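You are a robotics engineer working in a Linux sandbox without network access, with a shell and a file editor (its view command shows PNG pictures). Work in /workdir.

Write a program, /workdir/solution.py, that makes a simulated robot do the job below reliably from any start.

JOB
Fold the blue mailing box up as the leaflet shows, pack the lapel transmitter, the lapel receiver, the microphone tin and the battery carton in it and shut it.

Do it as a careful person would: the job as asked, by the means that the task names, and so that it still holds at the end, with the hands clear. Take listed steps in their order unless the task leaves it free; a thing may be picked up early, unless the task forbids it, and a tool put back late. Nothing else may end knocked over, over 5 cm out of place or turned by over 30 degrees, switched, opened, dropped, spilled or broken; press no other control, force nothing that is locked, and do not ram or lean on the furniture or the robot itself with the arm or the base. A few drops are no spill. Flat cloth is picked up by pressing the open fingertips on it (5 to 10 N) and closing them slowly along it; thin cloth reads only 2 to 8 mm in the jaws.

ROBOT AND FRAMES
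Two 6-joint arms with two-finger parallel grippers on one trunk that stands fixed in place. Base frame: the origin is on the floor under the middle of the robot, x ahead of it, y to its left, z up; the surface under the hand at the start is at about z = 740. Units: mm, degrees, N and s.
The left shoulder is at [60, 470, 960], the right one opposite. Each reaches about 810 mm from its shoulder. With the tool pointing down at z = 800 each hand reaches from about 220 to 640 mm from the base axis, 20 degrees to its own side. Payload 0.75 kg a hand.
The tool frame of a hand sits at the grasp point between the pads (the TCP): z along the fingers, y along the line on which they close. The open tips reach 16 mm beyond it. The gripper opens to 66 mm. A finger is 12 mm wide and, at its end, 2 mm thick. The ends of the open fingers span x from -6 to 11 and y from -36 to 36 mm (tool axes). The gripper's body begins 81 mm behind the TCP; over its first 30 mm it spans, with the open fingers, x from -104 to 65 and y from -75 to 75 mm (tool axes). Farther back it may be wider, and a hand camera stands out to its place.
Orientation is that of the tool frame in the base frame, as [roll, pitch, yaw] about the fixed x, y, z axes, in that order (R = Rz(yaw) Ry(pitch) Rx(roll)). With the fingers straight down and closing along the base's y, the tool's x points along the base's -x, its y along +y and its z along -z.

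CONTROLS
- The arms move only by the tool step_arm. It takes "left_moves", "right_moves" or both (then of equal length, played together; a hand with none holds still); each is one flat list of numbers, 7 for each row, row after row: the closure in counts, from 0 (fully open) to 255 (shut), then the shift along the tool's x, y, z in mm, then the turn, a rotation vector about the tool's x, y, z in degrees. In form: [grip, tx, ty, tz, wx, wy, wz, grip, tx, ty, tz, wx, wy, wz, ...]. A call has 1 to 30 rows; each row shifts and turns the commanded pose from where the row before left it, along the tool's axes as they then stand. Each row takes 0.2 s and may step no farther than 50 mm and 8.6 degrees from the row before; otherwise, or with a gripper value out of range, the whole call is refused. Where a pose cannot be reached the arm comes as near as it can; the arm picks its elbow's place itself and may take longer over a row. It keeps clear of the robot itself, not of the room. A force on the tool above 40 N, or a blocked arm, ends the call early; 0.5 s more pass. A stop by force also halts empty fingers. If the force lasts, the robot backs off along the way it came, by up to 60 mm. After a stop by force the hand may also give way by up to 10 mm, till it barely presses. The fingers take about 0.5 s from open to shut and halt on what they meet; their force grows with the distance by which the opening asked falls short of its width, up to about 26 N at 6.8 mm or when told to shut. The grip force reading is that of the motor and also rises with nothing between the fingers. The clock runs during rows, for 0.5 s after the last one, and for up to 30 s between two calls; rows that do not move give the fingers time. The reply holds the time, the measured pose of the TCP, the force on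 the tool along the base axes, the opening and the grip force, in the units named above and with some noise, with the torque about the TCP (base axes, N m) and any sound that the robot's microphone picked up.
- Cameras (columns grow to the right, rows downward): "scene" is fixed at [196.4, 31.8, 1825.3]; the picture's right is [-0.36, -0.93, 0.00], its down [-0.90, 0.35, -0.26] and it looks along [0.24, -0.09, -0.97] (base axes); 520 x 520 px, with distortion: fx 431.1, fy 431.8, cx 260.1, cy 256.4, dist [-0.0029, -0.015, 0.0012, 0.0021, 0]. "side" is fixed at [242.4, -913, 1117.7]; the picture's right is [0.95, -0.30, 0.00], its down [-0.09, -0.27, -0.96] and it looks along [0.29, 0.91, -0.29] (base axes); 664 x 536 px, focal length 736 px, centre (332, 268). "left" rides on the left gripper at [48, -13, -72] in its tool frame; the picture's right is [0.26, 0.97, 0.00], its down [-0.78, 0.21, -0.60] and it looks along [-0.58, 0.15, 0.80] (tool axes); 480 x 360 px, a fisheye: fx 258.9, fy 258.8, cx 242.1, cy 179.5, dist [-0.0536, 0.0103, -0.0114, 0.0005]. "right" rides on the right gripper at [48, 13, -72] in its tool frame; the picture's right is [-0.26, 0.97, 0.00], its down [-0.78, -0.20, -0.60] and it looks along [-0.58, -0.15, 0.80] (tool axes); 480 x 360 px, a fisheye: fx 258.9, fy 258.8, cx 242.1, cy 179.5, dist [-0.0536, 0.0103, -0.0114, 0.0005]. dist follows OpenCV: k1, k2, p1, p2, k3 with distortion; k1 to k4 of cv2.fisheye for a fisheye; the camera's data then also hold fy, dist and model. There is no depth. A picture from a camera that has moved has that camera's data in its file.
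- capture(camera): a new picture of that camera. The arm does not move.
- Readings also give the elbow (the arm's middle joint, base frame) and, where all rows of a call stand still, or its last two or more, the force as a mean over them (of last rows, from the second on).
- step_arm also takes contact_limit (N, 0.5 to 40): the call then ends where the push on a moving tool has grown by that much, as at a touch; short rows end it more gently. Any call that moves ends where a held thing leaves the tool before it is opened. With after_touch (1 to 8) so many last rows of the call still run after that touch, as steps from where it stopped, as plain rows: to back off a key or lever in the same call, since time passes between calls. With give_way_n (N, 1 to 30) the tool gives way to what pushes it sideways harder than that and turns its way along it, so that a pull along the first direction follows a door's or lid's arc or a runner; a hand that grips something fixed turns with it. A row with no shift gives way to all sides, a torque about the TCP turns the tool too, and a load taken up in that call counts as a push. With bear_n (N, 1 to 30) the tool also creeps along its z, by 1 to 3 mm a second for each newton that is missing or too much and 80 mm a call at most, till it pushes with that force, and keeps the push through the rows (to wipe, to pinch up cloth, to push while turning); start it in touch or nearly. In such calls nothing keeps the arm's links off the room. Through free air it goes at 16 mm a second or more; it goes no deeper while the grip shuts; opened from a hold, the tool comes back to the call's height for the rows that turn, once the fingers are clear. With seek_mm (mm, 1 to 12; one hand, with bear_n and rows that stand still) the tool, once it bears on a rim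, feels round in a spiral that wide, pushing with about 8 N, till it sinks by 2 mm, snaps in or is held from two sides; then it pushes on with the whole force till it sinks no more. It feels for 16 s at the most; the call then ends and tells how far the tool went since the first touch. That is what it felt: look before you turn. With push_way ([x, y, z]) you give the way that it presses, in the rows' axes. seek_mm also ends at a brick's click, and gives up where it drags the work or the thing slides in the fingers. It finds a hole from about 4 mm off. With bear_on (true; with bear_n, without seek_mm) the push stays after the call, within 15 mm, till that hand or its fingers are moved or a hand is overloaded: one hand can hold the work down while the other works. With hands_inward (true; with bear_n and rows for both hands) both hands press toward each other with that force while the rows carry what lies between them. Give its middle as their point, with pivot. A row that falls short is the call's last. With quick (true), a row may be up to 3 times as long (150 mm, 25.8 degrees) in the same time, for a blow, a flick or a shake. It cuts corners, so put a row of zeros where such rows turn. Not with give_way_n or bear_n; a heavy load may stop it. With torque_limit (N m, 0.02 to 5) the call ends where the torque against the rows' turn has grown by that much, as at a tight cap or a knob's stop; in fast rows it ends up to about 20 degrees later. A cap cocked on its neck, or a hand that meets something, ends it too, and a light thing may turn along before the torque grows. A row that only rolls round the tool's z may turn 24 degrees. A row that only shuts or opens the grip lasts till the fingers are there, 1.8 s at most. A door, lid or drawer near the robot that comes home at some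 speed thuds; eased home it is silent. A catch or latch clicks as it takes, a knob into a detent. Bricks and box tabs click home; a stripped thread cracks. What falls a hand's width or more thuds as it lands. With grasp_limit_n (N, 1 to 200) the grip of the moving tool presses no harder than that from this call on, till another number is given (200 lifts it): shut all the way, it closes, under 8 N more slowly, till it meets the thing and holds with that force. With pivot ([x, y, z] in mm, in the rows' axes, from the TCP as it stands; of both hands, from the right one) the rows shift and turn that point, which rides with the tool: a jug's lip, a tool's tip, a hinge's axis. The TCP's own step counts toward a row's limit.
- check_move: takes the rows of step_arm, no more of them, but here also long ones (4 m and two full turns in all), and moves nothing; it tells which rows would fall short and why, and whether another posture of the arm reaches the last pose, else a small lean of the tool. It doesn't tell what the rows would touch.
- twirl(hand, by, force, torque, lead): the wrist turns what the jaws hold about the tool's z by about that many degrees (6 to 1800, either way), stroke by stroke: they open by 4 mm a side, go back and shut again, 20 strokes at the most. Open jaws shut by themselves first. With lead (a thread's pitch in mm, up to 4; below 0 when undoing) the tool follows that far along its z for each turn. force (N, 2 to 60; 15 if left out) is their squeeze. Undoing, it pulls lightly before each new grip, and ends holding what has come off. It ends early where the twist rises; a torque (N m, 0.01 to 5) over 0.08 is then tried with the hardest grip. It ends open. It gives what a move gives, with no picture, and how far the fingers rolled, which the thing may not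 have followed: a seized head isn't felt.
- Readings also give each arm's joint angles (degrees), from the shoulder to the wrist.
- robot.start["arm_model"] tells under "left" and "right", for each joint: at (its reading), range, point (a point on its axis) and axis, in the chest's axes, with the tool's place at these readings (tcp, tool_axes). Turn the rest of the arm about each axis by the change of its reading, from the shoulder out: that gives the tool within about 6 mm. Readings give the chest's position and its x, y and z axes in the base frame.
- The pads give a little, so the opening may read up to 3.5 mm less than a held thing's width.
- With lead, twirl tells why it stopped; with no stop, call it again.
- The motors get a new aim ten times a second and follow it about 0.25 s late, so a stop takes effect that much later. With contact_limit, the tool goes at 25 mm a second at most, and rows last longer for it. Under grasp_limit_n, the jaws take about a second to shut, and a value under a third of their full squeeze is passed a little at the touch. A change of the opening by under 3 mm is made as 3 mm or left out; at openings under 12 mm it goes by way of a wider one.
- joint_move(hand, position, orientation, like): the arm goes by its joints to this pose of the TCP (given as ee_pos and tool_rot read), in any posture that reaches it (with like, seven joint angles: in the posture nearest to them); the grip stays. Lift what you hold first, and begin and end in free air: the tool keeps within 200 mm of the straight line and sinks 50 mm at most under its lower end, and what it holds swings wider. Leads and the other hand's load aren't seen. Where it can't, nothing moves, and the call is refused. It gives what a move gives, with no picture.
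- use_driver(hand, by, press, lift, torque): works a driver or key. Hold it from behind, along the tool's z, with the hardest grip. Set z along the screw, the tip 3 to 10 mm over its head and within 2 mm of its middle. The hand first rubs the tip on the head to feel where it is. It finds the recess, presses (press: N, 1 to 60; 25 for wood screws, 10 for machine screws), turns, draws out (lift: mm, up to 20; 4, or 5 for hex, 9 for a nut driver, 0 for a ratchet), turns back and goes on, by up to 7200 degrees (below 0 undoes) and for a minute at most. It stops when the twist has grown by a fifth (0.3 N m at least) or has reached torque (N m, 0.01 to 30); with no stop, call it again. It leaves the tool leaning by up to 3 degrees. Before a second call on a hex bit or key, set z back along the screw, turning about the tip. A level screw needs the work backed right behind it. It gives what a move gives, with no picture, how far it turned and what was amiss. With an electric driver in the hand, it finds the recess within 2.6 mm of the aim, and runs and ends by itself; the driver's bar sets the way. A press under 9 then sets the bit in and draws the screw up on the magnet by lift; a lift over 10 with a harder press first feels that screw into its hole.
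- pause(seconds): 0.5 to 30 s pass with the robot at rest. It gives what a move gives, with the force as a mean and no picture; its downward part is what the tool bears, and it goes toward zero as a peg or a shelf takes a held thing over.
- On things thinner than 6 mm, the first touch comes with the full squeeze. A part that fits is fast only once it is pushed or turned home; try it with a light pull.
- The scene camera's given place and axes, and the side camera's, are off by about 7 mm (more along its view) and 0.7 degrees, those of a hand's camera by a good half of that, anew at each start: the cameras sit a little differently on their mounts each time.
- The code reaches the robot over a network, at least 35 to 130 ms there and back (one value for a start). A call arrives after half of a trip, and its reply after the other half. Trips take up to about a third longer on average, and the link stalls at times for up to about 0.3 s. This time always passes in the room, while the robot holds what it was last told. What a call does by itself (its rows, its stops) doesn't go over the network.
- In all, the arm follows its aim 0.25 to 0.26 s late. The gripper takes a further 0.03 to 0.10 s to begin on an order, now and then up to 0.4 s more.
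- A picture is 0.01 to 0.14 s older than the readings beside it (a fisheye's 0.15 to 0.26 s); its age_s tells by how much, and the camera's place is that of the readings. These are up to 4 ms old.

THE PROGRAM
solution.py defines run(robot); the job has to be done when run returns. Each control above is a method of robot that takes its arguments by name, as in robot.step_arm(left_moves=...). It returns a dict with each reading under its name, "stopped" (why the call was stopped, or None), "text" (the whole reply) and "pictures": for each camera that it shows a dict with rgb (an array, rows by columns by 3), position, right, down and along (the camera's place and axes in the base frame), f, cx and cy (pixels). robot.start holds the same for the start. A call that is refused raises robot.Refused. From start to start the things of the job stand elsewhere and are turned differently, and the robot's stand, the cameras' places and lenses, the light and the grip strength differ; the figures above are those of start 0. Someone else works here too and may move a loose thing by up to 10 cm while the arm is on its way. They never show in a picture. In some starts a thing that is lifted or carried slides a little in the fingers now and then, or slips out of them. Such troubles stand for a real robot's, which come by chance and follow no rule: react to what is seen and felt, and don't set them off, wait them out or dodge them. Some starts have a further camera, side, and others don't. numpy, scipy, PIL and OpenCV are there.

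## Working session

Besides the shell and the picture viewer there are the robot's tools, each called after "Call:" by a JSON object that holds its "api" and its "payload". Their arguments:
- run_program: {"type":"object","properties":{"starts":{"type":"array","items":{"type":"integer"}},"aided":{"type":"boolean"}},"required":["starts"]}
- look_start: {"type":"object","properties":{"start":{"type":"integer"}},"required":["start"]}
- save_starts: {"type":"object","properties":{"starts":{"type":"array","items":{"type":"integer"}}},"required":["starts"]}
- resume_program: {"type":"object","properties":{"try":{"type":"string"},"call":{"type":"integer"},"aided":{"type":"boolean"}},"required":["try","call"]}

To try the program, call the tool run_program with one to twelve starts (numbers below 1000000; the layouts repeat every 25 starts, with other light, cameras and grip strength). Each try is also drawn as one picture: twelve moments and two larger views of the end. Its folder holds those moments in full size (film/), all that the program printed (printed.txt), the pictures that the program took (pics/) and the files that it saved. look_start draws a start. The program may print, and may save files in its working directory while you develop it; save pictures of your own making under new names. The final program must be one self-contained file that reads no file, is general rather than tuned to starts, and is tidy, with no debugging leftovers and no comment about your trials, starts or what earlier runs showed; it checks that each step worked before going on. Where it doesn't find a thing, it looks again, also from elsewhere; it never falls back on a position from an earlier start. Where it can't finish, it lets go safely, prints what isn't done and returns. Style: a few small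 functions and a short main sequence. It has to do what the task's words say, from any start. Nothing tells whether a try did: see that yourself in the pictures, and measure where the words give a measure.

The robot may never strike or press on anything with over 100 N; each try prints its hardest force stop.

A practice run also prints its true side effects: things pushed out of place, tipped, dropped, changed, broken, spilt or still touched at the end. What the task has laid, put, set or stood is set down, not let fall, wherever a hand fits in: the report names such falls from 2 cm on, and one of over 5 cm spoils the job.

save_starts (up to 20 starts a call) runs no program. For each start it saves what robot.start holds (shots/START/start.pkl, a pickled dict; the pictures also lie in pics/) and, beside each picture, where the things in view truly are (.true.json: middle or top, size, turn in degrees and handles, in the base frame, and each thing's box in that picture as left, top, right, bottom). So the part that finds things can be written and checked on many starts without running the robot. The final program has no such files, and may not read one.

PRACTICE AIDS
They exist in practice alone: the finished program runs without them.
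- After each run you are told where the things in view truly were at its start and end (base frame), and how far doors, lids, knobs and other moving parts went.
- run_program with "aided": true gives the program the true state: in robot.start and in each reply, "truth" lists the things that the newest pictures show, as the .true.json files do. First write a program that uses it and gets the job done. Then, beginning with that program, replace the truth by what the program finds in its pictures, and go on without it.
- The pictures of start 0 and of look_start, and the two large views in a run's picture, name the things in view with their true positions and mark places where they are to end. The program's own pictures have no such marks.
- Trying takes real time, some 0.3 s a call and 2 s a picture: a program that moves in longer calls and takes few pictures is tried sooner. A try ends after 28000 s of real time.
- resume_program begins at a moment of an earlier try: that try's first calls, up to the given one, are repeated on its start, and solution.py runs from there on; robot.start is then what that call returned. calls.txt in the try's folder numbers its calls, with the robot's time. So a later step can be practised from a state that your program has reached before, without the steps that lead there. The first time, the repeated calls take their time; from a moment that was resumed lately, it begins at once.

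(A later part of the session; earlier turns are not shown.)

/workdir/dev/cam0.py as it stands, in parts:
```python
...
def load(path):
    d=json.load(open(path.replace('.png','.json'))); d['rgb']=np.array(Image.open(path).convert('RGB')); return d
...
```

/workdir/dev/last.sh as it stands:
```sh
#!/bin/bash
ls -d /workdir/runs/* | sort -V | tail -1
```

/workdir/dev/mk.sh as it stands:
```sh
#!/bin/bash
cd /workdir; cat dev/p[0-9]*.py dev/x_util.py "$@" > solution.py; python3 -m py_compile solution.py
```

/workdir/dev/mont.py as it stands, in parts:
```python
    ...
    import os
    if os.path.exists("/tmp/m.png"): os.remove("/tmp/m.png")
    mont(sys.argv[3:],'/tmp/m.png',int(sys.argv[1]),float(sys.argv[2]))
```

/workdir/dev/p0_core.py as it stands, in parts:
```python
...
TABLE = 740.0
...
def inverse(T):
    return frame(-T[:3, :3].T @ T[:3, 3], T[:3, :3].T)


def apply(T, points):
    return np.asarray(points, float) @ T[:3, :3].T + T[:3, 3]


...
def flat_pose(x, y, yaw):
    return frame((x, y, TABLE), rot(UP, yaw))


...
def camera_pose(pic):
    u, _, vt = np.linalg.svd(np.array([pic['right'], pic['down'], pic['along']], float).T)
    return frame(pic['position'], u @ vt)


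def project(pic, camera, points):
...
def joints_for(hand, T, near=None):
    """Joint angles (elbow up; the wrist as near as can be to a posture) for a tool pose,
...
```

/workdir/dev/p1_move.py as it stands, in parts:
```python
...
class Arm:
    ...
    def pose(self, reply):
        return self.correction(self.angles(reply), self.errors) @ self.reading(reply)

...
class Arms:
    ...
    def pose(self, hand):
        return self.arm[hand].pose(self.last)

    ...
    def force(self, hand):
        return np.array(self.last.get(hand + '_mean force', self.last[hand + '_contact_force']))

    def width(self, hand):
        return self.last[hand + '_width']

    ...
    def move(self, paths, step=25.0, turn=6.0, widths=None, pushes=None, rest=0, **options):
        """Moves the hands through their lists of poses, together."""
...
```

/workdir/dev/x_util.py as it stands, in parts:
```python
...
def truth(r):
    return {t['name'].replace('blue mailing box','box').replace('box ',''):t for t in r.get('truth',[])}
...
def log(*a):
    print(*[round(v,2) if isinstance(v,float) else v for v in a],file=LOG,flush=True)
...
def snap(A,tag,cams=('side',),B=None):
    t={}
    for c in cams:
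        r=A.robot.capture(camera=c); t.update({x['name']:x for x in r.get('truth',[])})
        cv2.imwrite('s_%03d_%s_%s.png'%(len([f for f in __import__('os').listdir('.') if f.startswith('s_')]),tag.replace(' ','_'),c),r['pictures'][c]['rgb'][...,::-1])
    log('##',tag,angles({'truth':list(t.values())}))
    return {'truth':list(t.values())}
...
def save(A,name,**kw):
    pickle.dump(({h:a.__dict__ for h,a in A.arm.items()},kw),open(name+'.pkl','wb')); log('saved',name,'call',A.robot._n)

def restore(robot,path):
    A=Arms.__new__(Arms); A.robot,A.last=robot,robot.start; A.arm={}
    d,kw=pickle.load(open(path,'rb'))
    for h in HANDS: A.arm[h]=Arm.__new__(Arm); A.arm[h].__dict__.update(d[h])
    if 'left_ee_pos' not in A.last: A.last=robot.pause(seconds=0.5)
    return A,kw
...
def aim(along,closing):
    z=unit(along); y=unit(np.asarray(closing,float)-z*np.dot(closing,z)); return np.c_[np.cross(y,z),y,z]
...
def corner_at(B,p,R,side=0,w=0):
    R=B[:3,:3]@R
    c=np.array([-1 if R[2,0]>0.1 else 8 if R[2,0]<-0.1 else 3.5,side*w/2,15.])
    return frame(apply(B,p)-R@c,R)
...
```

Call:
{"api": "resume_program", "payload": {"try": "011_start10", "call": 32, "aided": true}}

```text
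start 10: the program ran to its end; ended at 112 s after 31 calls; force stops 0; side effects: lapel box is still touched; picture: runs/021_start10/film.png
truly, at the start (base frame, mm): blue mailing box middle [388.0, -31.0, 741.0], turned 1.0 degrees; lapel transmitter middle [514.0, -312.0, 750.0], turned -90.0 degrees; blue mailing box inside top [388.0, -30.0, 743.0], turned 1.0 degrees; lapel receiver middle [383.0, -343.0, 750.0], turned -22.0 degrees; microphone tin middle [565.0, 422.0, 749.0], turned -160.0 degrees; battery carton middle [548.0, 304.0, 748.0], turned 34.0 degrees; blue mailing box front wall middle [389.0, -140.0, 741.0], turned to -0.0 degrees (shut 90.0, open 0.0); blue mailing box left lid wing middle [268.0, 182.0, 741.0], turned to 0.0 degrees (shut 90.0, open 0.0); blue mailing box lid middle [385.0, 180.0, 741.0], turned to 0.0 degrees (shut 90.0, open 0.0); blue mailing box back wall middle [387.0, 77.0, 741.0], turned to -0.0 degrees (shut 90.0, open 0.0); blue mailing box wall top middle [390.0, -170.0, 741.0], turned to -0.0 degrees (shut 90.0, open 0.0); blue mailing box left back ear middle [259.0, 74.0, 741.0], turned to 0.0 degrees (shut 90.0, open 0.0); blue mailing box left front ear middle [261.0, -141.0, 741.0], turned to -0.0 degrees (shut 90.0, open 0.0); blue mailing box inner wall middle [390.0, -199.0, 741.0], turned to -0.0 degrees (shut 90.0, open 0.0); blue mailing box left side middle [260.0, -33.0, 741.0], turned to 0.0 degrees (shut 90.0, open 0.0); blue mailing box lid flap middle [384.0, 278.0, 741.0], turned to 0.0 degrees (shut 90.0, open 0.0)
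truly, at the end (base frame, mm): blue mailing box middle [388.0, -31.0, 741.0], turned 1.0 degrees; lapel transmitter middle [514.0, -312.0, 750.0], turned -90.0 degrees; blue mailing box inside top [388.0, -29.0, 743.0], turned 1.0 degrees; lapel receiver middle [383.0, -343.0, 750.0], turned -22.0 degrees; microphone tin middle [565.0, 422.0, 749.0], turned -160.0 degrees; battery carton middle [548.0, 304.0, 748.0], turned 34.0 degrees; blue mailing box back wall middle [387.0, 77.0, 741.0], turned to 0.1 degrees (shut 90.0, open 0.0); blue mailing box left side middle [260.0, -32.0, 742.0], turned to 0.1 degrees (shut 90.0, open 0.0); blue mailing box right side middle [517.0, -29.0, 742.0], turned to 0.1 degrees (shut 90.0, open 0.0); blue mailing box left back ear middle [259.0, 75.0, 742.0], turned to 0.1 degrees (shut 90.0, open 0.0); blue mailing box front wall middle [390.0, -139.0, 742.0], turned to 0.0 degrees (shut 90.0, open 0.0); blue mailing box right back ear middle [515.0, 78.0, 742.0], turned to 0.1 degrees (shut 90.0, open 0.0); blue mailing box lid middle [386.0, 178.0, 758.0], turned to 12.7 degrees (shut 90.0, open 0.0); blue mailing box wall top middle [390.0, -169.0, 742.0], turned to -0.0 degrees (shut 90.0, open 0.0); blue mailing box left front ear middle [262.0, -140.0, 742.0], turned to -0.0 degrees (shut 90.0, open 0.0); blue mailing box right front ear middle [518.0, -137.0, 742.0], turned to -0.0 degrees (shut 90.0, open 0.0)
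truly, parts that move: blue mailing box front wall turns from 90 (shut) to 0 (open) degrees: -0 at the start, -0 to -0 on the way, 0 at the end; blue mailing box left lid wing turns from 90 (shut) to 0 (open) degrees: 0 at the start, 0 to 0 on the way, 0 at the end; blue mailing box lid turns from 90 (shut) to 0 (open) degrees: 0 at the start, -0.1 to 52.4 on the way, 12.7 at the end; blue mailing box back wall turns from 90 (shut) to 0 (open) degrees: -0 at the start, -0 to 9.5 on the way, 0.1 at the end; blue mailing box wall top turns from 90 (shut) to 0 (open) degrees: -0 at the start, -0 to -0 on the way, -0 at the end; blue mailing box left back ear turns from 90 (shut) to 0 (open) degrees: 0 at the start, 0 to 0.1 on the way, 0.1 at the end; blue mailing box left front ear turns from 90 (shut) to 0 (open) degrees: -0 at the start, -0 to -0 on the way, -0 at the end; blue mailing box inner wall turns from 90 (shut) to 0 (open) degrees: -0 at the start, -0 to -0 on the way, -0 at the end
```

```bash
cd /workdir; R=$(dev/last.sh); cat $R/log.txt | cut -c1-300
```

```text
    left tip [  0.4 339.7   0.1] err [0.  0.7 0.1] F [ 1.6  0.  10.5] w 65.9 
    left tip [ -0.2 333.8  -0.1] err [-0.   0.3 -0.1] F [-7.6 11.9  6.6] w 65.9 
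saved edge call 6
    left tip [ -0.3 332.7  17.6] err [-0.7 -0.1 -0. ] F [-2.9  8.2 -5.5] w 65.9 
## t4 box [388.0, -31.0, 741.0] yaw 1.0 tilt 0 back_wall=2 lid=2
    left tip [ -0.1 329.5  44.4] err [-0.3  0.5  0.9] F [-1.3  7.4 -3.9] w 65.9 
## t10 box [388.0, -31.0, 741.0] yaw 1.0 tilt 0 back_wall=4 lid=6 lid_flap=0
    left tip [ -0.1 320.9  76.5] err [-0.4  1.3 -1. ] F [-0.8  8.6 -3.8] w 65.9 
## t18 box [388.0, -31.0, 741.0] yaw 1.0 tilt 0 back_wall=8 lid=12 lid_flap=2
    left tip [ -0.3 307.4 106.5] err [-0.4  2.4 -2.7] F [ 0.2  8.3 -2.1] w 65.9 
## t26 box [388.0, -31.0, 741.0] yaw 1.0 tilt 0 back_wall=9 lid=19 lid_flap=3
    left tip [ -0.4 286.6 135.5] err [-0.6  1.  -2.2] F [ 2.7  5.1 -2.5] w 65.9 
## t34 box [388.0, -31.0, 741.0] yaw 1.0 tilt 0 back_wall=7 lid=31 lid_flap=3
    left tip [ -1.9 262.3 159.3] err [-2.2 -0.  -3.6] F [-2.9  7.3  1.6] w 65.9 
## t42 box [388.0, -31.0, 741.0] yaw 1.0 tilt 0 back_wall=6 lid=42 lid_flap=3
    left tip [ -3.  234.8 177.8] err [-3.4 -0.8 -5.9] F [-4.8  6.6  0.9] w 65.9 
## t50 box [388.0, -31.0, 741.0] yaw 1.0 tilt 0 back_wall=6 lid=52 lid_flap=3
saved up call 27
## free box [388.0, -31.0, 741.0] yaw 1.0 tilt 0 lid=12
## wait box [388.0, -31.0, 741.0] yaw 1.0 tilt 0 lid=12
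```

```bash
cd /workdir; cat > dev/e6.py <<'E'
def run(robot):
    A,_=restore(robot,'/workdir/runs/020_start10/edge.pkl'); B=flat_pose(387,-32,0.3); H=24; N=16
    a,b=np.radians(12),np.radians(22)
    n=np.array([-np.cos(a),0,np.sin(a)]); z=np.cos(b)*np.array([-np.sin(a),0,-np.cos(a)])+np.sin(b)*np.array([0,1,0])
    R=aim(z,n); side=-1
    P=lambda x,z:corner_at(B,(x,-57,z),R,side,66)
    def st(): log('    tip',apply(inverse(B)@A.pose('right'),(-1 if R[2,0]>0 else 8,side*33,15)),'F',A.force('right'),'hold',A.force('left'))
    arc=lambda t,r:P(101.5+r*np.cos(np.radians(t)),1+r*np.sin(np.radians(t)))
    rad=lambda t,N,F:-N*np.array([np.cos(np.radians(t)),0,np.sin(np.radians(t))])+F*np.array([-np.sin(np.radians(t)),0,np.cos(np.radians(t))])
    for t in (7,15,25,35,45,55):
        f=rad(t,N,min(t/13,1)*4)
        A.move({'right':arc(t,53)},pushes={'right':f,'left':(-f[0]*0.7,0,-H)},step=3,rest=0); st(); snap(A,'t%d'%t,('scene',))
    snap(A,'t45',('side','right'))
    A.move({'right':P(175,35)},pushes={'right':(0,0,0),'left':(0,0,-H)},step=3,rest=2); st(); snap(A,'free',('scene',)); save(A,'up')
    A.move({'right':P(165,3)},step=6)
    A.move({'right':P(147,3)},step=6)
    for x,zz in ((130,30),(103,35),(90,35),(80,30),(72,22),(66,14)):
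        A.move({'right':P(x,zz)},step=4,rest=2); st(); snap(A,'x%d'%x,('scene',))
        A.move({'right':P(x+32,max(zz-5,20))},step=6,rest=2); st(); snap(A,'back',('scene',))
    robot.pause(seconds=10); snap(A,'wait',('scene','side'))
    robot.pause(seconds=30); snap(A,'wait',('scene',))
E
dev/mk.sh dev/e6.py; head -3 runs/020_start10/calls.txt;  sed -n 26,38p runs/020_start10/calls.txt
```

```text
1 3.4 s step_arm
2 7.2 s step_arm
3 7.2 s capture
26 57.2 s capture
27 62.4 s step_arm
28 67.7 s step_arm
29 70.1 s step_arm
30 71.7 s step_arm
31 76.8 s step_arm
32 78.7 s step_arm
33 80.3 s step_arm
34 82.0 s step_arm
35 83.2 s step_arm
36 83.3 s capture
37 84.5 s step_arm
38 84.5 s capture
```

Call:
{"api": "resume_program", "payload": {"try": "020_start10", "call": 34, "aided": true}}

```text
start 10: the program ran to its end; ended at 172 s after 47 calls; force stops 0; side effects: lapel box is still touched; picture: runs/022_start10/film.png
truly, at the start (base frame, mm): blue mailing box middle [388.0, -31.0, 741.0], turned 1.0 degrees; lapel transmitter middle [514.0, -312.0, 750.0], turned -90.0 degrees; blue mailing box inside top [388.0, -30.0, 743.0], turned 1.0 degrees; lapel receiver middle [383.0, -343.0, 750.0], turned -22.0 degrees; microphone tin middle [565.0, 422.0, 749.0], turned -160.0 degrees; battery carton middle [548.0, 304.0, 748.0], turned 34.0 degrees; blue mailing box front wall middle [389.0, -140.0, 741.0], turned to -0.0 degrees (shut 90.0, open 0.0); blue mailing box left lid wing middle [268.0, 182.0, 741.0], turned to 0.0 degrees (shut 90.0, open 0.0); blue mailing box lid middle [385.0, 180.0, 741.0], turned to 0.0 degrees (shut 90.0, open 0.0); blue mailing box back wall middle [387.0, 77.0, 741.0], turned to -0.0 degrees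 (shut 90.0, open 0.0); blue mailing box wall top middle [390.0, -170.0, 741.0], turned to -0.0 degrees (shut 90.0, open 0.0); blue mailing box left back ear middle [259.0, 74.0, 741.0], turned to 0.0 degrees (shut 90.0, open 0.0); blue mailing box left front ear middle [261.0, -141.0, 741.0], turned to -0.0 degrees (shut 90.0, open 0.0); blue mailing box inner wall middle [390.0, -199.0, 741.0], turned to -0.0 degrees (shut 90.0, open 0.0); blue mailing box left side middle [260.0, -33.0, 741.0], turned to 0.0 degrees (shut 90.0, open 0.0); blue mailing box lid flap middle [384.0, 278.0, 741.0], turned to 0.0 degrees (shut 90.0, open 0.0)
truly, at the end (base frame, mm): blue mailing box middle [379.0, -38.0, 741.0], turned -6.0 degrees; lapel transmitter middle [514.0, -312.0, 750.0], turned -90.0 degrees; blue mailing box inside top [379.0, -37.0, 743.0], turned -6.0 degrees; lapel receiver middle [383.0, -343.0, 750.0], turned -22.0 degrees; microphone tin middle [565.0, 422.0, 749.0], turned -160.0 degrees; battery carton middle [548.0, 304.0, 748.0], turned 34.0 degrees; blue mailing box right side middle [507.0, -51.0, 743.0], turned to 3.5 degrees (shut 90.0, open 0.0); blue mailing box right front ear middle [496.0, -158.0, 743.0], turned to -0.0 degrees (shut 90.0, open 0.0); blue mailing box back wall middle [390.0, 69.0, 741.0], turned to 0.1 degrees (shut 90.0, open 0.0); blue mailing box front wall middle [368.0, -146.0, 742.0], turned to 0.3 degrees (shut 90.0, open 0.0); blue mailing box left side middle [252.0, -25.0, 742.0], turned to 0.2 degrees (shut 90.0, open 0.0); blue mailing box wall top middle [365.0, -176.0, 742.0], turned to -0.0 degrees (shut 90.0, open 0.0); blue mailing box left back ear middle [263.0, 81.0, 742.0], turned to 0.1 degrees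 (shut 90.0, open 0.0); blue mailing box inner wall middle [362.0, -205.0, 742.0], turned to -0.0 degrees (shut 90.0, open 0.0); blue mailing box right back ear middle [517.0, 56.0, 743.0], turned to 0.1 degrees (shut 90.0, open 0.0); blue mailing box left front ear middle [241.0, -132.0, 742.0], turned to -0.0 degrees (shut 90.0, open 0.0)
truly, parts that move: blue mailing box front wall turns from 90 (shut) to 0 (open) degrees: -0 at the start, -0 to 0.4 on the way, 0.3 at the end; blue mailing box left lid wing turns from 90 (shut) to 0 (open) degrees: 0 at the start, 0 to 0 on the way, 0 at the end; blue mailing box lid turns from 90 (shut) to 0 (open) degrees: 0 at the start, -0.1 to 0 on the way, -0.1 at the end; blue mailing box back wall turns from 90 (shut) to 0 (open) degrees: -0 at the start, -0 to 0.1 on the way, 0.1 at the end; blue mailing box wall top turns from 90 (shut) to 0 (open) degrees: -0 at the start, -0 to -0 on the way, -0 at the end; blue mailing box left back ear turns from 90 (shut) to 0 (open) degrees: 0 at the start, 0 to 0.1 on the way, 0.1 at the end; blue mailing box left front ear turns from 90 (shut) to 0 (open) degrees: -0 at the start, -0 to -0 on the way, -0 at the end; blue mailing box inner wall turns from 90 (shut) to 0 (open) degrees: -0 at the start, -0 to -0 on the way, -0 at the end
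```

```bash
cd /workdir; R=$(dev/last.sh); cat $R/log.txt | cut -c1-300
```

```text
    tip [153.1 -58.5   4.6] F [25.3  6.5 -4.1] hold [-11.3   2.1  27.1]
## t7 box [386.0, -33.0, 741.0] yaw 0.0 tilt 0 R_side=3
    tip [150.5 -61.   12. ] F [26.1  7.4 -4.1] hold [-13.1   4.7  28.1]
## t15 box [385.0, -34.0, 741.0] yaw -1.0 tilt 0 R_side=11
    tip [148.  -64.6  12.9] F [26.1  6.1 -3.7] hold [-12.7   4.5  27.8]
## t25 box [384.0, -35.0, 741.0] yaw -2.0 tilt 0 R_side=12
    tip [143.9 -70.   14.2] F [25.6  6.3 -3.4] hold [-12.    2.8  26.1]
## t35 box [382.0, -36.0, 741.0] yaw -4.0 tilt 0 R_side=13
    tip [139.1 -74.3  17.6] F [25.5  3.9 -3.1] hold [-10.4   3.6  28. ]
## t45 box [380.0, -37.0, 741.0] yaw -5.0 tilt 0 R_side=16
    tip [136.3 -76.7  20. ] F [24.4  5.4 -1.8] hold [-8.2  1.8 28.9]
## t55 box [379.0, -38.0, 741.0] yaw -6.0 tilt 0 R_side=19
## t45 box [379.0, -38.0, 741.0] yaw -6.0 tilt 0 R_side=19
    tip [174.5 -57.4  36.4] F [-15.6  -9.    1.6] hold [-3.5  3.4 35.1]
## free box [379.0, -38.0, 741.0] yaw -6.0 tilt 0 R_side=3
saved up call 17
    tip [128.2 -56.2  31.4] F [13.   7.8 -4.2] hold [-3.3  2.9 34.9]
## x130 box [379.0, -38.0, 741.0] yaw -6.0 tilt 0 R_side=3
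    tip [160.7 -56.4  26. ] F [-14.   -8.3   2. ] hold [-3.4  2.7 34.7]
## back box [379.0, -38.0, 741.0] yaw -6.0 tilt 0 R_side=3
    tip [101.3 -56.2  36.4] F [11.1  7.5 -3.8] hold [-3.8  2.4 34.8]
## x103 box [379.0, -38.0, 741.0] yaw -6.0 tilt 0 R_side=3
    tip [134.8 -57.   30.6] F [-11.5  -7.8   2.3] hold [-3.3  2.1 34.7]
## back box [379.0, -38.0, 741.0] yaw -6.0 tilt 0 R_side=3
    tip [ 87.8 -56.1  35.3] F [10.5  7.5 -4.1] hold [-3.6  2.8 34.7]
## x90 box [379.0, -38.0, 741.0] yaw -6.0 tilt 0 R_side=3
    tip [121.2 -57.3  30.4] F [-11.1  -7.    2.3] hold [-3.4  2.6 34.9]
## back box [379.0, -38.0, 741.0] yaw -6.0 tilt 0 R_side=3
    tip [ 77.9 -55.8  30.8] F [10.3  7.4 -4.2] hold [-3.8  2.7 34.7]
## x80 box [379.0, -38.0, 741.0] yaw -6.0 tilt 0 R_side=3
    tip [111.4 -56.2  26. ] F [-10.2  -6.8   2.1] hold [-3.7  2.  34.6]
## back box [379.0, -38.0, 741.0] yaw -6.0 tilt 0 R_side=3
    tip [ 70.8 -56.   22.2] F [ 9.8  7.2 -4.4] hold [-3.3  2.7 34.3]
## x72 box [379.0, -38.0, 741.0] yaw -6.0 tilt 0 R_side=3
    tip [103.5 -56.   20. ] F [-9.6 -6.5  2.1] hold [-3.2  2.6 34.5]
## back box [379.0, -38.0, 741.0] yaw -6.0 tilt 0 R_side=3
    tip [ 65.3 -55.9  14.2] F [ 9.2  7.1 -4.7] hold [-3.6  2.8 34.6]
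## x66 box [379.0, -38.0, 741.0] yaw -6.0 tilt 0 R_side=3
    tip [ 98.7 -57.4  20. ] F [-9.2 -6.2  2.4] hold [-3.5  2.5 34.4]
## back box [379.0, -38.0, 741.0] yaw -6.0 tilt 0 R_side=3
## wait box [379.0, -38.0, 741.0] yaw -6.0 tilt 0 R_side=3
## wait box [379.0, -38.0, 741.0] yaw -6.0 tilt 0 R_side=3
```

```bash
cd /workdir; cat >> dev/x_util.py <<'E'
def exact_box(r):
    t=truth(r); b=t['box']; ys=[]
    for k,v in t.items():
        if k in('front wall','back wall','lid','wall top','inner wall','lid flap') and 'axis' in v:
            a=np.degrees(np.arctan2(v['axis'][1],v['axis'][0])); ys.append(b['yaw']+(a-b['yaw']+90)%180-90)
    return flat_pose(b['centre'][0],b['centre'][1],np.mean(ys+[b['yaw']]))
E
cat > dev/e6.py <<'E'
def run(robot):
    A,_=restore(robot,'/workdir/runs/022_start10/up.pkl'); B=exact_box(snap(A,'go',('scene',))); H=24
    a,b=np.radians(25),np.radians(35)
    n=np.array([-np.cos(a),0,np.sin(a)]); z=np.cos(b)*np.array([-np.sin(a),0,-np.cos(a)])+np.sin(b)*np.array([0,1,0])
    R=aim(z,n); side=-1
    P=lambda x,z:corner_at(B,(x,-30,z),R,side,66)
    log(joints_for('right',P(165,1)))
    def st(): log('    tip',apply(inverse(B)@A.pose('right'),(-1 if R[2,0]>0 else 8,side*33,15)),'F',A.force('right'),'hold',A.force('left'))
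    A.move({'right':P(164,6)},step=6)
    A.move({'right':P(162,0)},pushes={'right':(0,0,-2)},step=3,rest=1); st()
    A.move({'right':P(152,0)},pushes={'right':(-6,0,-1)},step=3,rest=1); st(); snap(A,'in',('scene',))
    A.move({'right':P(148,12)},pushes={'right':(-4,0,3)},step=3,rest=1); st(); snap(A,'in',('scene',))
    A.move({'right':P(138,22)},pushes={'right':(-3,0,3)},step=3,rest=1); st(); snap(A,'in',('scene',))
    for x,zz in ((120,30),(101,35),(85,33),(72,24),(64,14)):
        A.move({'right':P(x,zz)},pushes={'right':(0,0,0)},step=4,rest=2); st(); snap(A,'x%d'%x,('scene',))
        A.move({'right':P(max(x+30,135),25 if x<110 else 8)},step=6,rest=2); st(); snap(A,'back',('scene',))
    robot.pause(seconds=30); snap(A,'wait',('scene','side'))
E
dev/mk.sh dev/e6.py
```

```text
(no output)
```

Call:
{"api": "resume_program", "payload": {"try": "022_start10", "call": 50, "aided": true}}

```text
start 10: the program ran to its end; ended at 167 s after 32 calls; force stops 0; side effects: lapel box is still touched; picture: runs/023_start10/film.png
truly, at the start (base frame, mm): blue mailing box middle [388.0, -31.0, 741.0], turned 1.0 degrees; lapel transmitter middle [514.0, -312.0, 750.0], turned -90.0 degrees; blue mailing box inside top [388.0, -30.0, 743.0], turned 1.0 degrees; lapel receiver middle [383.0, -343.0, 750.0], turned -22.0 degrees; microphone tin middle [565.0, 422.0, 749.0], turned -160.0 degrees; battery carton middle [548.0, 304.0, 748.0], turned 34.0 degrees; blue mailing box front wall middle [389.0, -140.0, 741.0], turned to -0.0 degrees (shut 90.0, open 0.0); blue mailing box left lid wing middle [268.0, 182.0, 741.0], turned to 0.0 degrees (shut 90.0, open 0.0); blue mailing box lid middle [385.0, 180.0, 741.0], turned to 0.0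 degrees (shut 90.0, open 0.0); blue mailing box back wall middle [387.0, 77.0, 741.0], turned to -0.0 degrees (shut 90.0, open 0.0); blue mailing box wall top middle [390.0, -170.0, 741.0], turned to -0.0 degrees (shut 90.0, open 0.0); blue mailing box left back ear middle [259.0, 74.0, 741.0], turned to 0.0 degrees (shut 90.0, open 0.0); blue mailing box left front ear middle [261.0, -141.0, 741.0], turned to -0.0 degrees (shut 90.0, open 0.0); blue mailing box inner wall middle [390.0, -199.0, 741.0], turned to -0.0 degrees (shut 90.0, open 0.0); blue mailing box left side middle [260.0, -33.0, 741.0], turned to 0.0 degrees (shut 90.0, open 0.0); blue mailing box lid flap middle [384.0, 278.0, 741.0], turned to 0.0 degrees (shut 90.0, open 0.0)
truly, at the end (base frame, mm): blue mailing box middle [379.0, -39.0, 741.0], turned -6.0 degrees; lapel transmitter middle [514.0, -312.0, 750.0], turned -90.0 degrees; blue mailing box inside top [379.0, -37.0, 743.0], turned -6.0 degrees; lapel receiver middle [383.0, -343.0, 750.0], turned -22.0 degrees; microphone tin middle [565.0, 422.0, 749.0], turned -160.0 degrees; battery carton middle [548.0, 304.0, 748.0], turned 34.0 degrees; blue mailing box right side middle [488.0, -50.0, 767.0], turned to 71.7 degrees (shut 90.0, open 0.0); blue mailing box right front ear middle [477.0, -157.0, 767.0], turned to -0.7 degrees (shut 90.0, open 0.0); blue mailing box back wall middle [390.0, 69.0, 741.0], turned to 0.1 degrees (shut 90.0, open 0.0); blue mailing box left side middle [251.0, -25.0, 742.0], turned to 0.1 degrees (shut 90.0, open 0.0); blue mailing box front wall middle [368.0, -146.0, 742.0], turned to 0.1 degrees (shut 90.0, open 0.0); blue mailing box left back ear middle [262.0, 82.0, 742.0], turned to 0.1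 degrees (shut 90.0, open 0.0); blue mailing box right back ear middle [499.0, 57.0, 766.0], turned to -0.6 degrees (shut 90.0, open 0.0); blue mailing box wall top middle [365.0, -176.0, 742.0], turned to -0.0 degrees (shut 90.0, open 0.0); blue mailing box left front ear middle [240.0, -132.0, 742.0], turned to -0.0 degrees (shut 90.0, open 0.0); blue mailing box inner wall middle [362.0, -205.0, 742.0], turned to -0.0 degrees (shut 90.0, open 0.0)
truly, parts that move: blue mailing box front wall turns from 90 (shut) to 0 (open) degrees: -0 at the start, -0 to 0.4 on the way, 0.1 at the end; blue mailing box left lid wing turns from 90 (shut) to 0 (open) degrees: 0 at the start, 0 to 0 on the way, 0 at the end; blue mailing box lid turns from 90 (shut) to 0 (open) degrees: 0 at the start, -0.1 to 0 on the way, -0.1 at the end; blue mailing box back wall turns from 90 (shut) to 0 (open) degrees: -0 at the start, -0 to 0.1 on the way, 0.1 at the end; blue mailing box wall top turns from 90 (shut) to 0 (open) degrees: -0 at the start, -0 to -0 on the way, -0 at the end; blue mailing box left back ear turns from 90 (shut) to 0 (open) degrees: 0 at the start, 0 to 0.1 on the way, 0.1 at the end; blue mailing box left front ear turns from 90 (shut) to 0 (open) degrees: -0 at the start, -0 to -0 on the way, -0 at the end; blue mailing box inner wall turns from 90 (shut) to 0 (open) degrees: -0 at the start, -0 to -0 on the way, -0 at the end
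```

```bash
cd /workdir; R=$(dev/last.sh); cat $R/log.txt | cut -c1-300
```

```text
## go box [379.0, -38.0, 741.0] yaw -6.0 tilt 0 R_side=3
(array([ 27.2,  66.1,  44.9,  44.4,  73.2, -64. ]), np.float64(25.90492586943276))
    tip [162.  -30.7   1.8] F [3.2 0.5 7. ] hold [-3.5  2.5 34.7]
    tip [153.9 -31.4   2.3] F [ 8.5  1.3 -1.8] hold [-3.6  2.8 35.3]
## in box [379.0, -38.0, 741.0] yaw -6.0 tilt 0 R_side=3
    tip [151.7 -31.4  15.3] F [16.7  6.7 -9.1] hold [-3.8  2.6 36.5]
## in box [379.0, -38.0, 741.0] yaw -6.0 tilt 0 R_side=17
    tip [144.5 -31.4  30.1] F [18.2  7.1 -6.4] hold [-3.6  2.8 35.5]
## in box [379.0, -38.0, 741.0] yaw -6.0 tilt 0 R_side=35
    tip [133.1 -35.7  35.4] F [16.6  6.  -4.2] hold [-3.6  2.8 34.7]
## x120 box [379.0, -38.0, 741.0] yaw -6.0 tilt 0 R_side=51
    tip [149.4 -29.8   8.9] F [-12.5  -6.1   3.1] hold [-3.5  2.1 34.4]
## back box [379.0, -38.0, 741.0] yaw -6.0 tilt 0 R_side=23
    tip [110.4 -34.6  38. ] F [15.4  6.5 -5.6] hold [-3.7  2.8 34.9]
## x101 box [379.0, -38.0, 741.0] yaw -6.0 tilt 0 R_side=78
    tip [134.  -29.8  26.3] F [-11.6  -6.    2.2] hold [-3.3  2.5 34.6]
## back box [379.0, -38.0, 741.0] yaw -6.0 tilt 0 R_side=45
    tip [ 94.4 -34.1  36.9] F [14.8  6.3 -5.6] hold [-3.6  3.1 35.1]
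## x85 box [379.0, -38.0, 741.0] yaw -6.0 tilt 0 R_side=104
    tip [133.6 -29.3  26.9] F [-11.4  -5.8   2.6] hold [-2.9  2.6 34.4]
## back box [379.0, -38.0, 741.0] yaw -6.0 tilt 0 R_side=52
    tip [ 85.8 -35.4  30. ] F [13.8  4.6 -3.3] hold [-3.9  3.1 34.8]
## x72 box [379.0, -38.0, 741.0] yaw -6.0 tilt 0 R_side=122
    tip [133.9 -28.9  26.4] F [-11.1  -6.    2.4] hold [-3.3  2.5 34.6]
## back box [379.0, -38.0, 741.0] yaw -6.0 tilt 0 R_side=62
    tip [ 82.7 -35.7  23.9] F [14.4  4.7 -2.2] hold [-3.9  3.4 35.1]
## x64 box [379.0, -38.0, 741.0] yaw -6.0 tilt 0 R_side=134
    tip [133.7 -29.6  26.8] F [-11.6  -6.1   2.9] hold [-3.1  2.8 34.7]
## back box [379.0, -38.0, 741.0] yaw -6.0 tilt 0 R_back_ear=0 R_front_ear=0 R_side=71
## wait box [379.0, -39.0, 741.0] yaw -6.0 tilt 0 R_back_ear=0 R_front_ear=0 R_side=71
```

```bash
cd /workdir; tail -2 runs/023_start10/calls.txt; cat > dev/e6.py <<'E'
def run(robot):
    A,_=restore(robot,'/workdir/runs/022_start10/up.pkl'); B=exact_box(snap(A,'go',('scene',))); H=24
    a,b=np.radians(25),np.radians(35)
    n=np.array([-np.cos(a),0,np.sin(a)]); z=np.cos(b)*np.array([-np.sin(a),0,-np.cos(a)])+np.sin(b)*np.array([0,1,0])
    R=aim(z,n); side=-1
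    P=lambda x,z:corner_at(B,(x,-30,z),R,side,66)
    def st(): log('    tip',apply(inverse(B)@A.pose('right'),(-1 if R[2,0]>0 else 8,side*A.width('right')/2,15)),'F',A.force('right'),'hold',A.force('left'))
    A.move({'right':P(164,6)},step=6)
    A.move({'right':P(162,0)},pushes={'right':(0,0,-2)},step=3,rest=1)
    A.move({'right':P(152,0)},pushes={'right':(-6,0,-1)},step=3,rest=1)
    A.move({'right':P(148,12)},pushes={'right':(-4,0,3)},step=3,rest=1)
    A.move({'right':[P(138,22),P(120,30),P(95,35)]},pushes={'right':(-3,0,3)},step=4,rest=1); st(); snap(A,'in',('scene',))
    A.move({'right':[P(140,26),P(150,70)]},pushes={'right':(0,0,0)},step=6,rest=1); snap(A,'back',('scene',))
    P=lambda x,z:corner_at(B,(x,-30,z),R,0,0)
    A.move({'right':P(160,70)},widths={'right':0},rest=3)
    A.move({'right':P(150,18)},step=8)
    save(A,'half')
    def fold(t,hold=0):
        pts=[]
        for u in np.linspace(70,t,8):
            c,s=np.cos(np.radians(u)),np.sin(np.radians(u))
            pts.append(P(101.5+40*c+3*s,1.3+40*s-3*c))
        A.move({'right':pts},pushes={'right':(0,0,0)},step=6)
        A.move({},pushes={'right':(-5*s,0,5*c)},rest=2); st(); snap(A,'fold %d'%t,('scene',))
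        if hold: robot.pause(seconds=hold); snap(A,'held %d'%hold,('scene',))
        A.move({'right':pts[::-1]+[P(140,25)]},pushes={'right':(0,0,0)},step=6,rest=1); snap(A,'back',('scene',))
    fold(135); fold(135); fold(135,25); fold(150); fold(165); fold(180); fold(180); fold(180,25)
    robot.pause(seconds=30); snap(A,'wait',('scene','side'))
E
dev/mk.sh dev/e6.py
```

```text
81 166.7 s capture
82 166.8 s capture
```

Call:
{"api": "resume_program", "payload": {"try": "022_start10", "call": 50, "aided": true}}

```text
start 10: the program ran to its end; ended at 286 s after 58 calls; force stops 0; side effects: lapel box is still touched; picture: runs/024_start10/film.png
truly, at the start (base frame, mm): blue mailing box middle [388.0, -31.0, 741.0], turned 1.0 degrees; lapel transmitter middle [514.0, -312.0, 750.0], turned -90.0 degrees; blue mailing box inside top [388.0, -30.0, 743.0], turned 1.0 degrees; lapel receiver middle [383.0, -343.0, 750.0], turned -22.0 degrees; microphone tin middle [565.0, 422.0, 749.0], turned -160.0 degrees; battery carton middle [548.0, 304.0, 748.0], turned 34.0 degrees; blue mailing box front wall middle [389.0, -140.0, 741.0], turned to -0.0 degrees (shut 90.0, open 0.0); blue mailing box left lid wing middle [268.0, 182.0, 741.0], turned to 0.0 degrees (shut 90.0, open 0.0); blue mailing box lid middle [385.0, 180.0, 741.0], turned to 0.0 degrees (shut 90.0, open 0.0); blue mailing box back wall middle [387.0, 77.0, 741.0], turned to -0.0 degrees (shut 90.0, open 0.0); blue mailing box wall top middle [390.0, -170.0, 741.0], turned to -0.0 degrees (shut 90.0, open 0.0); blue mailing box left back ear middle [259.0, 74.0, 741.0], turned to 0.0 degrees (shut 90.0, open 0.0); blue mailing box left front ear middle [261.0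, -141.0, 741.0], turned to -0.0 degrees (shut 90.0, open 0.0); blue mailing box inner wall middle [390.0, -199.0, 741.0], turned to -0.0 degrees (shut 90.0, open 0.0); blue mailing box left side middle [260.0, -33.0, 741.0], turned to 0.0 degrees (shut 90.0, open 0.0); blue mailing box lid flap middle [384.0, 278.0, 741.0], turned to 0.0 degrees (shut 90.0, open 0.0)
truly, at the end (base frame, mm): blue mailing box middle [379.0, -38.0, 741.0], turned -6.0 degrees; lapel transmitter middle [514.0, -312.0, 750.0], turned -90.0 degrees; blue mailing box inside top [379.0, -37.0, 743.0], turned -6.0 degrees; lapel receiver middle [383.0, -343.0, 750.0], turned -22.0 degrees; microphone tin middle [565.0, 422.0, 749.0], turned -160.0 degrees; battery carton middle [548.0, 304.0, 748.0], turned 34.0 degrees; blue mailing box right side middle [477.0, -49.0, 768.0], turned to 95.7 degrees (shut 90.0, open 0.0); blue mailing box right front ear middle [487.0, -150.0, 770.0], turned to -43.0 degrees (shut 90.0, open 0.0); blue mailing box back wall middle [390.0, 69.0, 741.0], turned to 0.2 degrees (shut 90.0, open 0.0); blue mailing box left side middle [251.0, -25.0, 742.0], turned to 0.2 degrees (shut 90.0, open 0.0); blue mailing box front wall middle [368.0, -146.0, 742.0], turned to 0.1 degrees (shut 90.0, open 0.0); blue mailing box right back ear middle [507.0, 49.0, 770.0], turned to -42.9 degrees (shut 90.0, open 0.0); blue mailing box left back ear middle [263.0, 82.0, 742.0], turned to 0.2 degrees (shut 90.0, open 0.0); blue mailing box wall top middle [365.0, -176.0, 742.0], turned to -0.0 degrees (shut 90.0, open 0.0); blue mailing box left front ear middle [241.0, -132.0, 742.0], turned to -0.0 degrees (shut 90.0, open 0.0); blue mailing box lid middle [401.0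, 172.0, 742.0], turned to -0.2 degrees (shut 90.0, open 0.0)
truly, parts that move: blue mailing box front wall turns from 90 (shut) to 0 (open) degrees: -0 at the start, -0 to 0.4 on the way, 0.1 at the end; blue mailing box left lid wing turns from 90 (shut) to 0 (open) degrees: 0 at the start, 0 to 0 on the way, 0 at the end; blue mailing box lid turns from 90 (shut) to 0 (open) degrees: 0 at the start, -0.2 to 0 on the way, -0.2 at the end; blue mailing box back wall turns from 90 (shut) to 0 (open) degrees: -0 at the start, -0 to 0.2 on the way, 0.2 at the end; blue mailing box wall top turns from 90 (shut) to 0 (open) degrees: -0 at the start, -0 to -0 on the way, -0 at the end; blue mailing box left back ear turns from 90 (shut) to 0 (open) degrees: 0 at the start, 0 to 0.2 on the way, 0.2 at the end; blue mailing box left front ear turns from 90 (shut) to 0 (open) degrees: -0 at the start, -0 to -0 on the way, -0 at the end; blue mailing box inner wall turns from 90 (shut) to 0 (open) degrees: -0 at the start, -0 to -0 on the way, -0 at the end
```

```bash
cd /workdir; R=$(dev/last.sh); cat $R/log.txt | cut -c1-300
```

```text
## go box [379.0, -38.0, 741.0] yaw -6.0 tilt 0 R_side=3
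    tip [103.1 -32.6  46.1] F [13.7  4.3 -2.7] hold [-3.4  2.4 35.2]
## in box [379.0, -38.0, 741.0] yaw -6.0 tilt 0 R_side=90
## back box [379.0, -38.0, 741.0] yaw -6.0 tilt 0 R_side=44
saved half call 12
    tip [ 76.5 -33.9  30.3] F [ 2.1 -0.8  5.7] hold [-3.6  2.  34.7]
## fold 135 box [379.0, -38.0, 741.0] yaw -6.0 tilt 0 R_back_ear=-1 R_front_ear=-1 R_side=135
## back box [379.0, -38.0, 741.0] yaw -6.0 tilt 0 R_back_ear=-1 R_front_ear=-1 R_side=70
    tip [ 75.1 -32.7  31.1] F [5.  0.9 6.4] hold [-3.4  2.2 34.4]
## fold 135 box [379.0, -38.0, 741.0] yaw -6.0 tilt 0 R_back_ear=-2 R_front_ear=-2 R_side=135
## back box [379.0, -38.0, 741.0] yaw -6.0 tilt 0 R_back_ear=-1 R_front_ear=-1 R_side=75
    tip [ 75.5 -32.4  29.8] F [ 0.3 -2.   7.1] hold [-3.3  2.5 34.3]
## fold 135 box [379.0, -38.0, 741.0] yaw -6.0 tilt 0 R_back_ear=-4 R_front_ear=-4 R_side=136
## held 25 box [379.0, -38.0, 741.0] yaw -6.0 tilt 0 R_back_ear=-9 R_front_ear=-9 R_side=139
## back box [379.0, -38.0, 741.0] yaw -6.0 tilt 0 R_back_ear=-1 R_front_ear=-1 R_side=82
    tip [ 73.9 -30.8  27.8] F [5.1 0.2 9.9] hold [-3.7  2.2 33.6]
## fold 150 box [379.0, -38.0, 741.0] yaw -6.0 tilt 0 R_back_ear=-11 R_front_ear=-11 R_side=140
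## back box [379.0, -38.0, 741.0] yaw -6.0 tilt 0 R_back_ear=-1 R_front_ear=-1 R_side=83
    tip [ 74.7 -29.   24.8] F [ 6.3 -0.1 14.2] hold [-2.9  2.1 33.3]
## fold 165 box [379.0, -38.0, 741.0] yaw -6.0 tilt 0 R_back_ear=-18 R_front_ear=-18 R_side=143
## back box [379.0, -38.0, 741.0] yaw -6.0 tilt 0 R_back_ear=-6 R_front_ear=-6 R_side=84
    tip [ 75.3 -25.9  21.1] F [ 1.4 -2.2 18.6] hold [-3.1  1.6 33.1]
## fold 180 box [379.0, -38.0, 741.0] yaw -6.0 tilt 0 R_back_ear=-28 R_front_ear=-28 R_side=147
## back box [379.0, -38.0, 741.0] yaw -6.0 tilt 0 R_back_ear=-11 R_front_ear=-11 R_side=86
    tip [ 73.5 -26.7  21.2] F [ 2.2 -2.1 19.3] hold [-2.5  1.5 32.8]
## fold 180 box [379.0, -38.0, 741.0] yaw -6.0 tilt 0 R_back_ear=-34 R_front_ear=-34 R_side=148
## back box [379.0, -38.0, 741.0] yaw -6.0 tilt 0 R_back_ear=-16 R_front_ear=-16 R_side=87
    tip [ 72.7 -26.4  18.7] F [ 4.1 -1.1 18.4] hold [-3.1  1.9 32.9]
## fold 180 box [379.0, -38.0, 741.0] yaw -6.0 tilt 0 R_back_ear=-51 R_front_ear=-51 R_side=153
## held 25 box [379.0, -38.0, 741.0] yaw -6.0 tilt 0 R_back_ear=-75 R_front_ear=-75 R_side=160
## back box [379.0, -38.0, 741.0] yaw -6.0 tilt 0 R_back_ear=-43 R_front_ear=-43 R_side=95
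## wait box [379.0, -38.0, 741.0] yaw -6.0 tilt 0 R_back_ear=-42 R_front_ear=-43 R_side=95
```

```bash
cd /workdir; cat > dev/t_top.py <<'E'
import sys,pickle
exec(open('dev/p0_core.py').read())
def top(pic,x=(120,860),y=(-660,660),s=0.3,z=TABLE):
    X,Y=np.meshgrid(np.arange(x[1],x[0],-1/s),np.arange(y[1],y[0],-1/s),indexing='ij')
    px=project(pic,camera_pose(pic),np.stack([X,Y,np.full_like(X,z)],-1)).astype(np.float32)
    im=cv2.remap(pic['rgb'][...,::-1].copy(),px[...,0],px[...,1],cv2.INTER_LINEAR)
    for gx in (200,400,600): cv2.line(im,(0,int((x[1]-gx)*s)),(2000,int((x[1]-gx)*s)),(0,255,0),1)
    for gy in (-400,0,400): cv2.line(im,(int((y[1]-gy)*s),0),(int((y[1]-gy)*s),2000),(0,255,0),1)
    return im
ims=[]
for k in range(25):
    st=pickle.load(open('shots/%d/start.pkl'%k,'rb')); im=top(st['pictures']['scene']); cv2.putText(im,str(k),(5,20),0,0.7,(0,255,255),2); ims.append(im)
cv2.imwrite('/tmp/m.png',np.vstack([np.hstack(ims[i:i+5]) for i in range(0,25,5)]))
E
python3 dev/t_top.py
```

```text
(no output)
```

View /tmp/m.png

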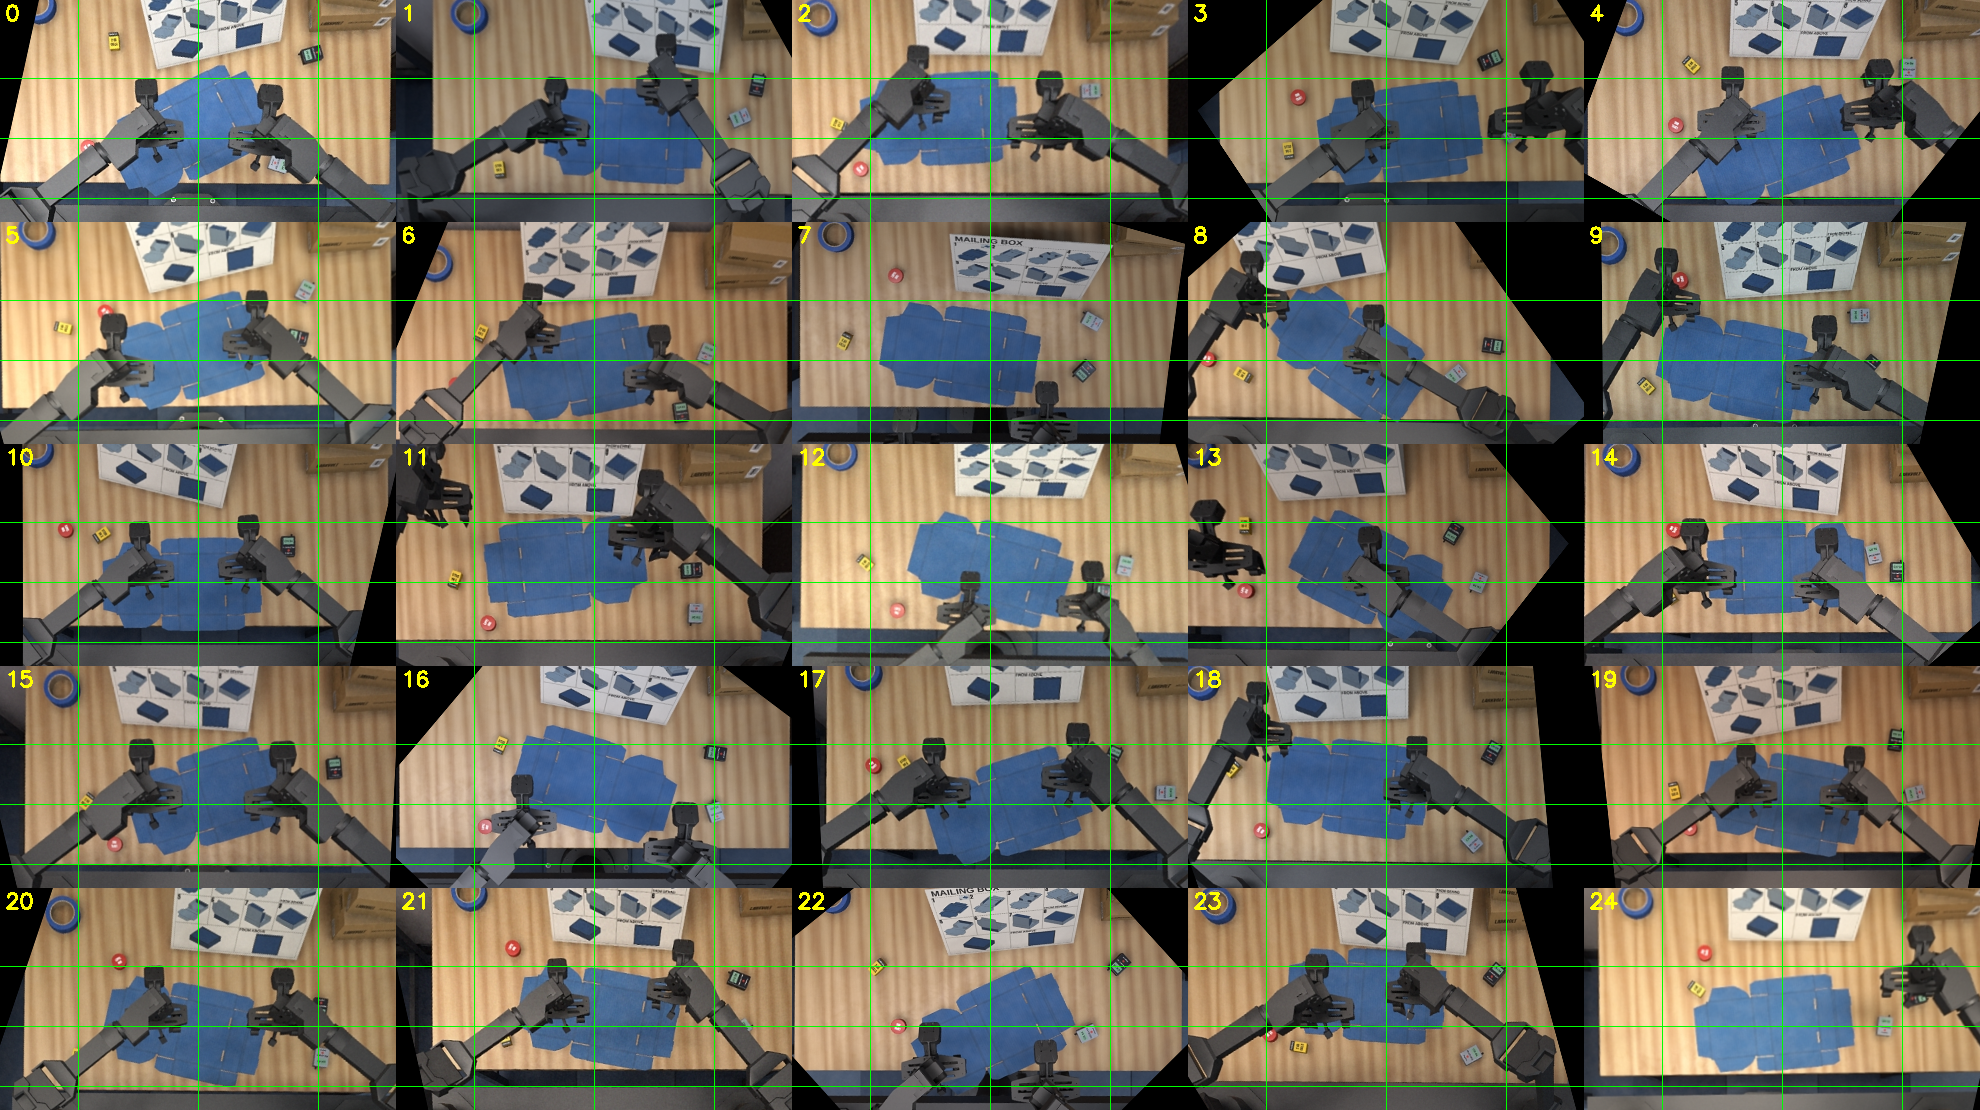

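```bash
cd /workdir; cat > dev/e6.py <<'E'
def run(robot):
    A,_=restore(robot,'/workdir/runs/024_start10/half.pkl'); B=exact_box(snap(A,'go',('scene',))); H=24
    a,b=np.radians(5),np.radians(40)
    n=np.array([-np.cos(a),0,np.sin(a)]); z=np.cos(b)*np.array([-np.sin(a),0,-np.cos(a)])+np.sin(b)*np.array([0,1,0])
    R=aim(z,n); side=-1
    def st(): log('    tip',apply(inverse(B)@A.pose('right'),(-1 if R[2,0]>0 else 8,side*A.width('right')/2,15)),'F',A.force('right'),'hold',A.force('left'))
    P=lambda x,z:corner_at(B,(x,-30,z),R,0,0)
    def arc(t0,t1,side):
        return [P(101.5+40*np.cos(u)+3*side*np.sin(u),1.3+40*np.sin(u)-3*side*np.cos(u)) for u in np.radians(np.linspace(t0,t1,8))]
    def fold(t,hold=0):
        A.move({'right':[P(160,75),P(160,20)]+arc(40,t,1)},pushes={'right':(0,0,0)},step=8)
        A.move({},pushes={'right':(-3,0,-4)},rest=2); snap(A,'fold %d'%t,('scene',))
        if hold: robot.pause(seconds=hold); snap(A,'held %d'%hold,('scene',))
        A.move({'right':arc(t,60,1)+[P(140,25),P(150,75)]},pushes={'right':(0,0,0)},step=8,rest=1); snap(A,'back',('scene',))
    def unfold(t,hold=0):
        A.move({'right':[P(85,75),P(85,38)]+arc(100,t,-1)},pushes={'right':(0,0,0)},step=8)
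        A.move({},pushes={'right':(0,0,-4)},rest=2); snap(A,'unfold %d'%t,('scene',))
        if hold: robot.pause(seconds=hold); snap(A,'held %d'%hold,('scene',))
        A.move({'right':arc(t,100,-1)+[P(85,75)]},pushes={'right':(0,0,0)},step=8,rest=1); snap(A,'back',('scene',))
    fold(138,8); unfold(45); unfold(45,15); unfold(0); unfold(0,20); fold(138,0); fold(138,8)
E
dev/mk.sh dev/e6.py
```

```text
(no output)
```

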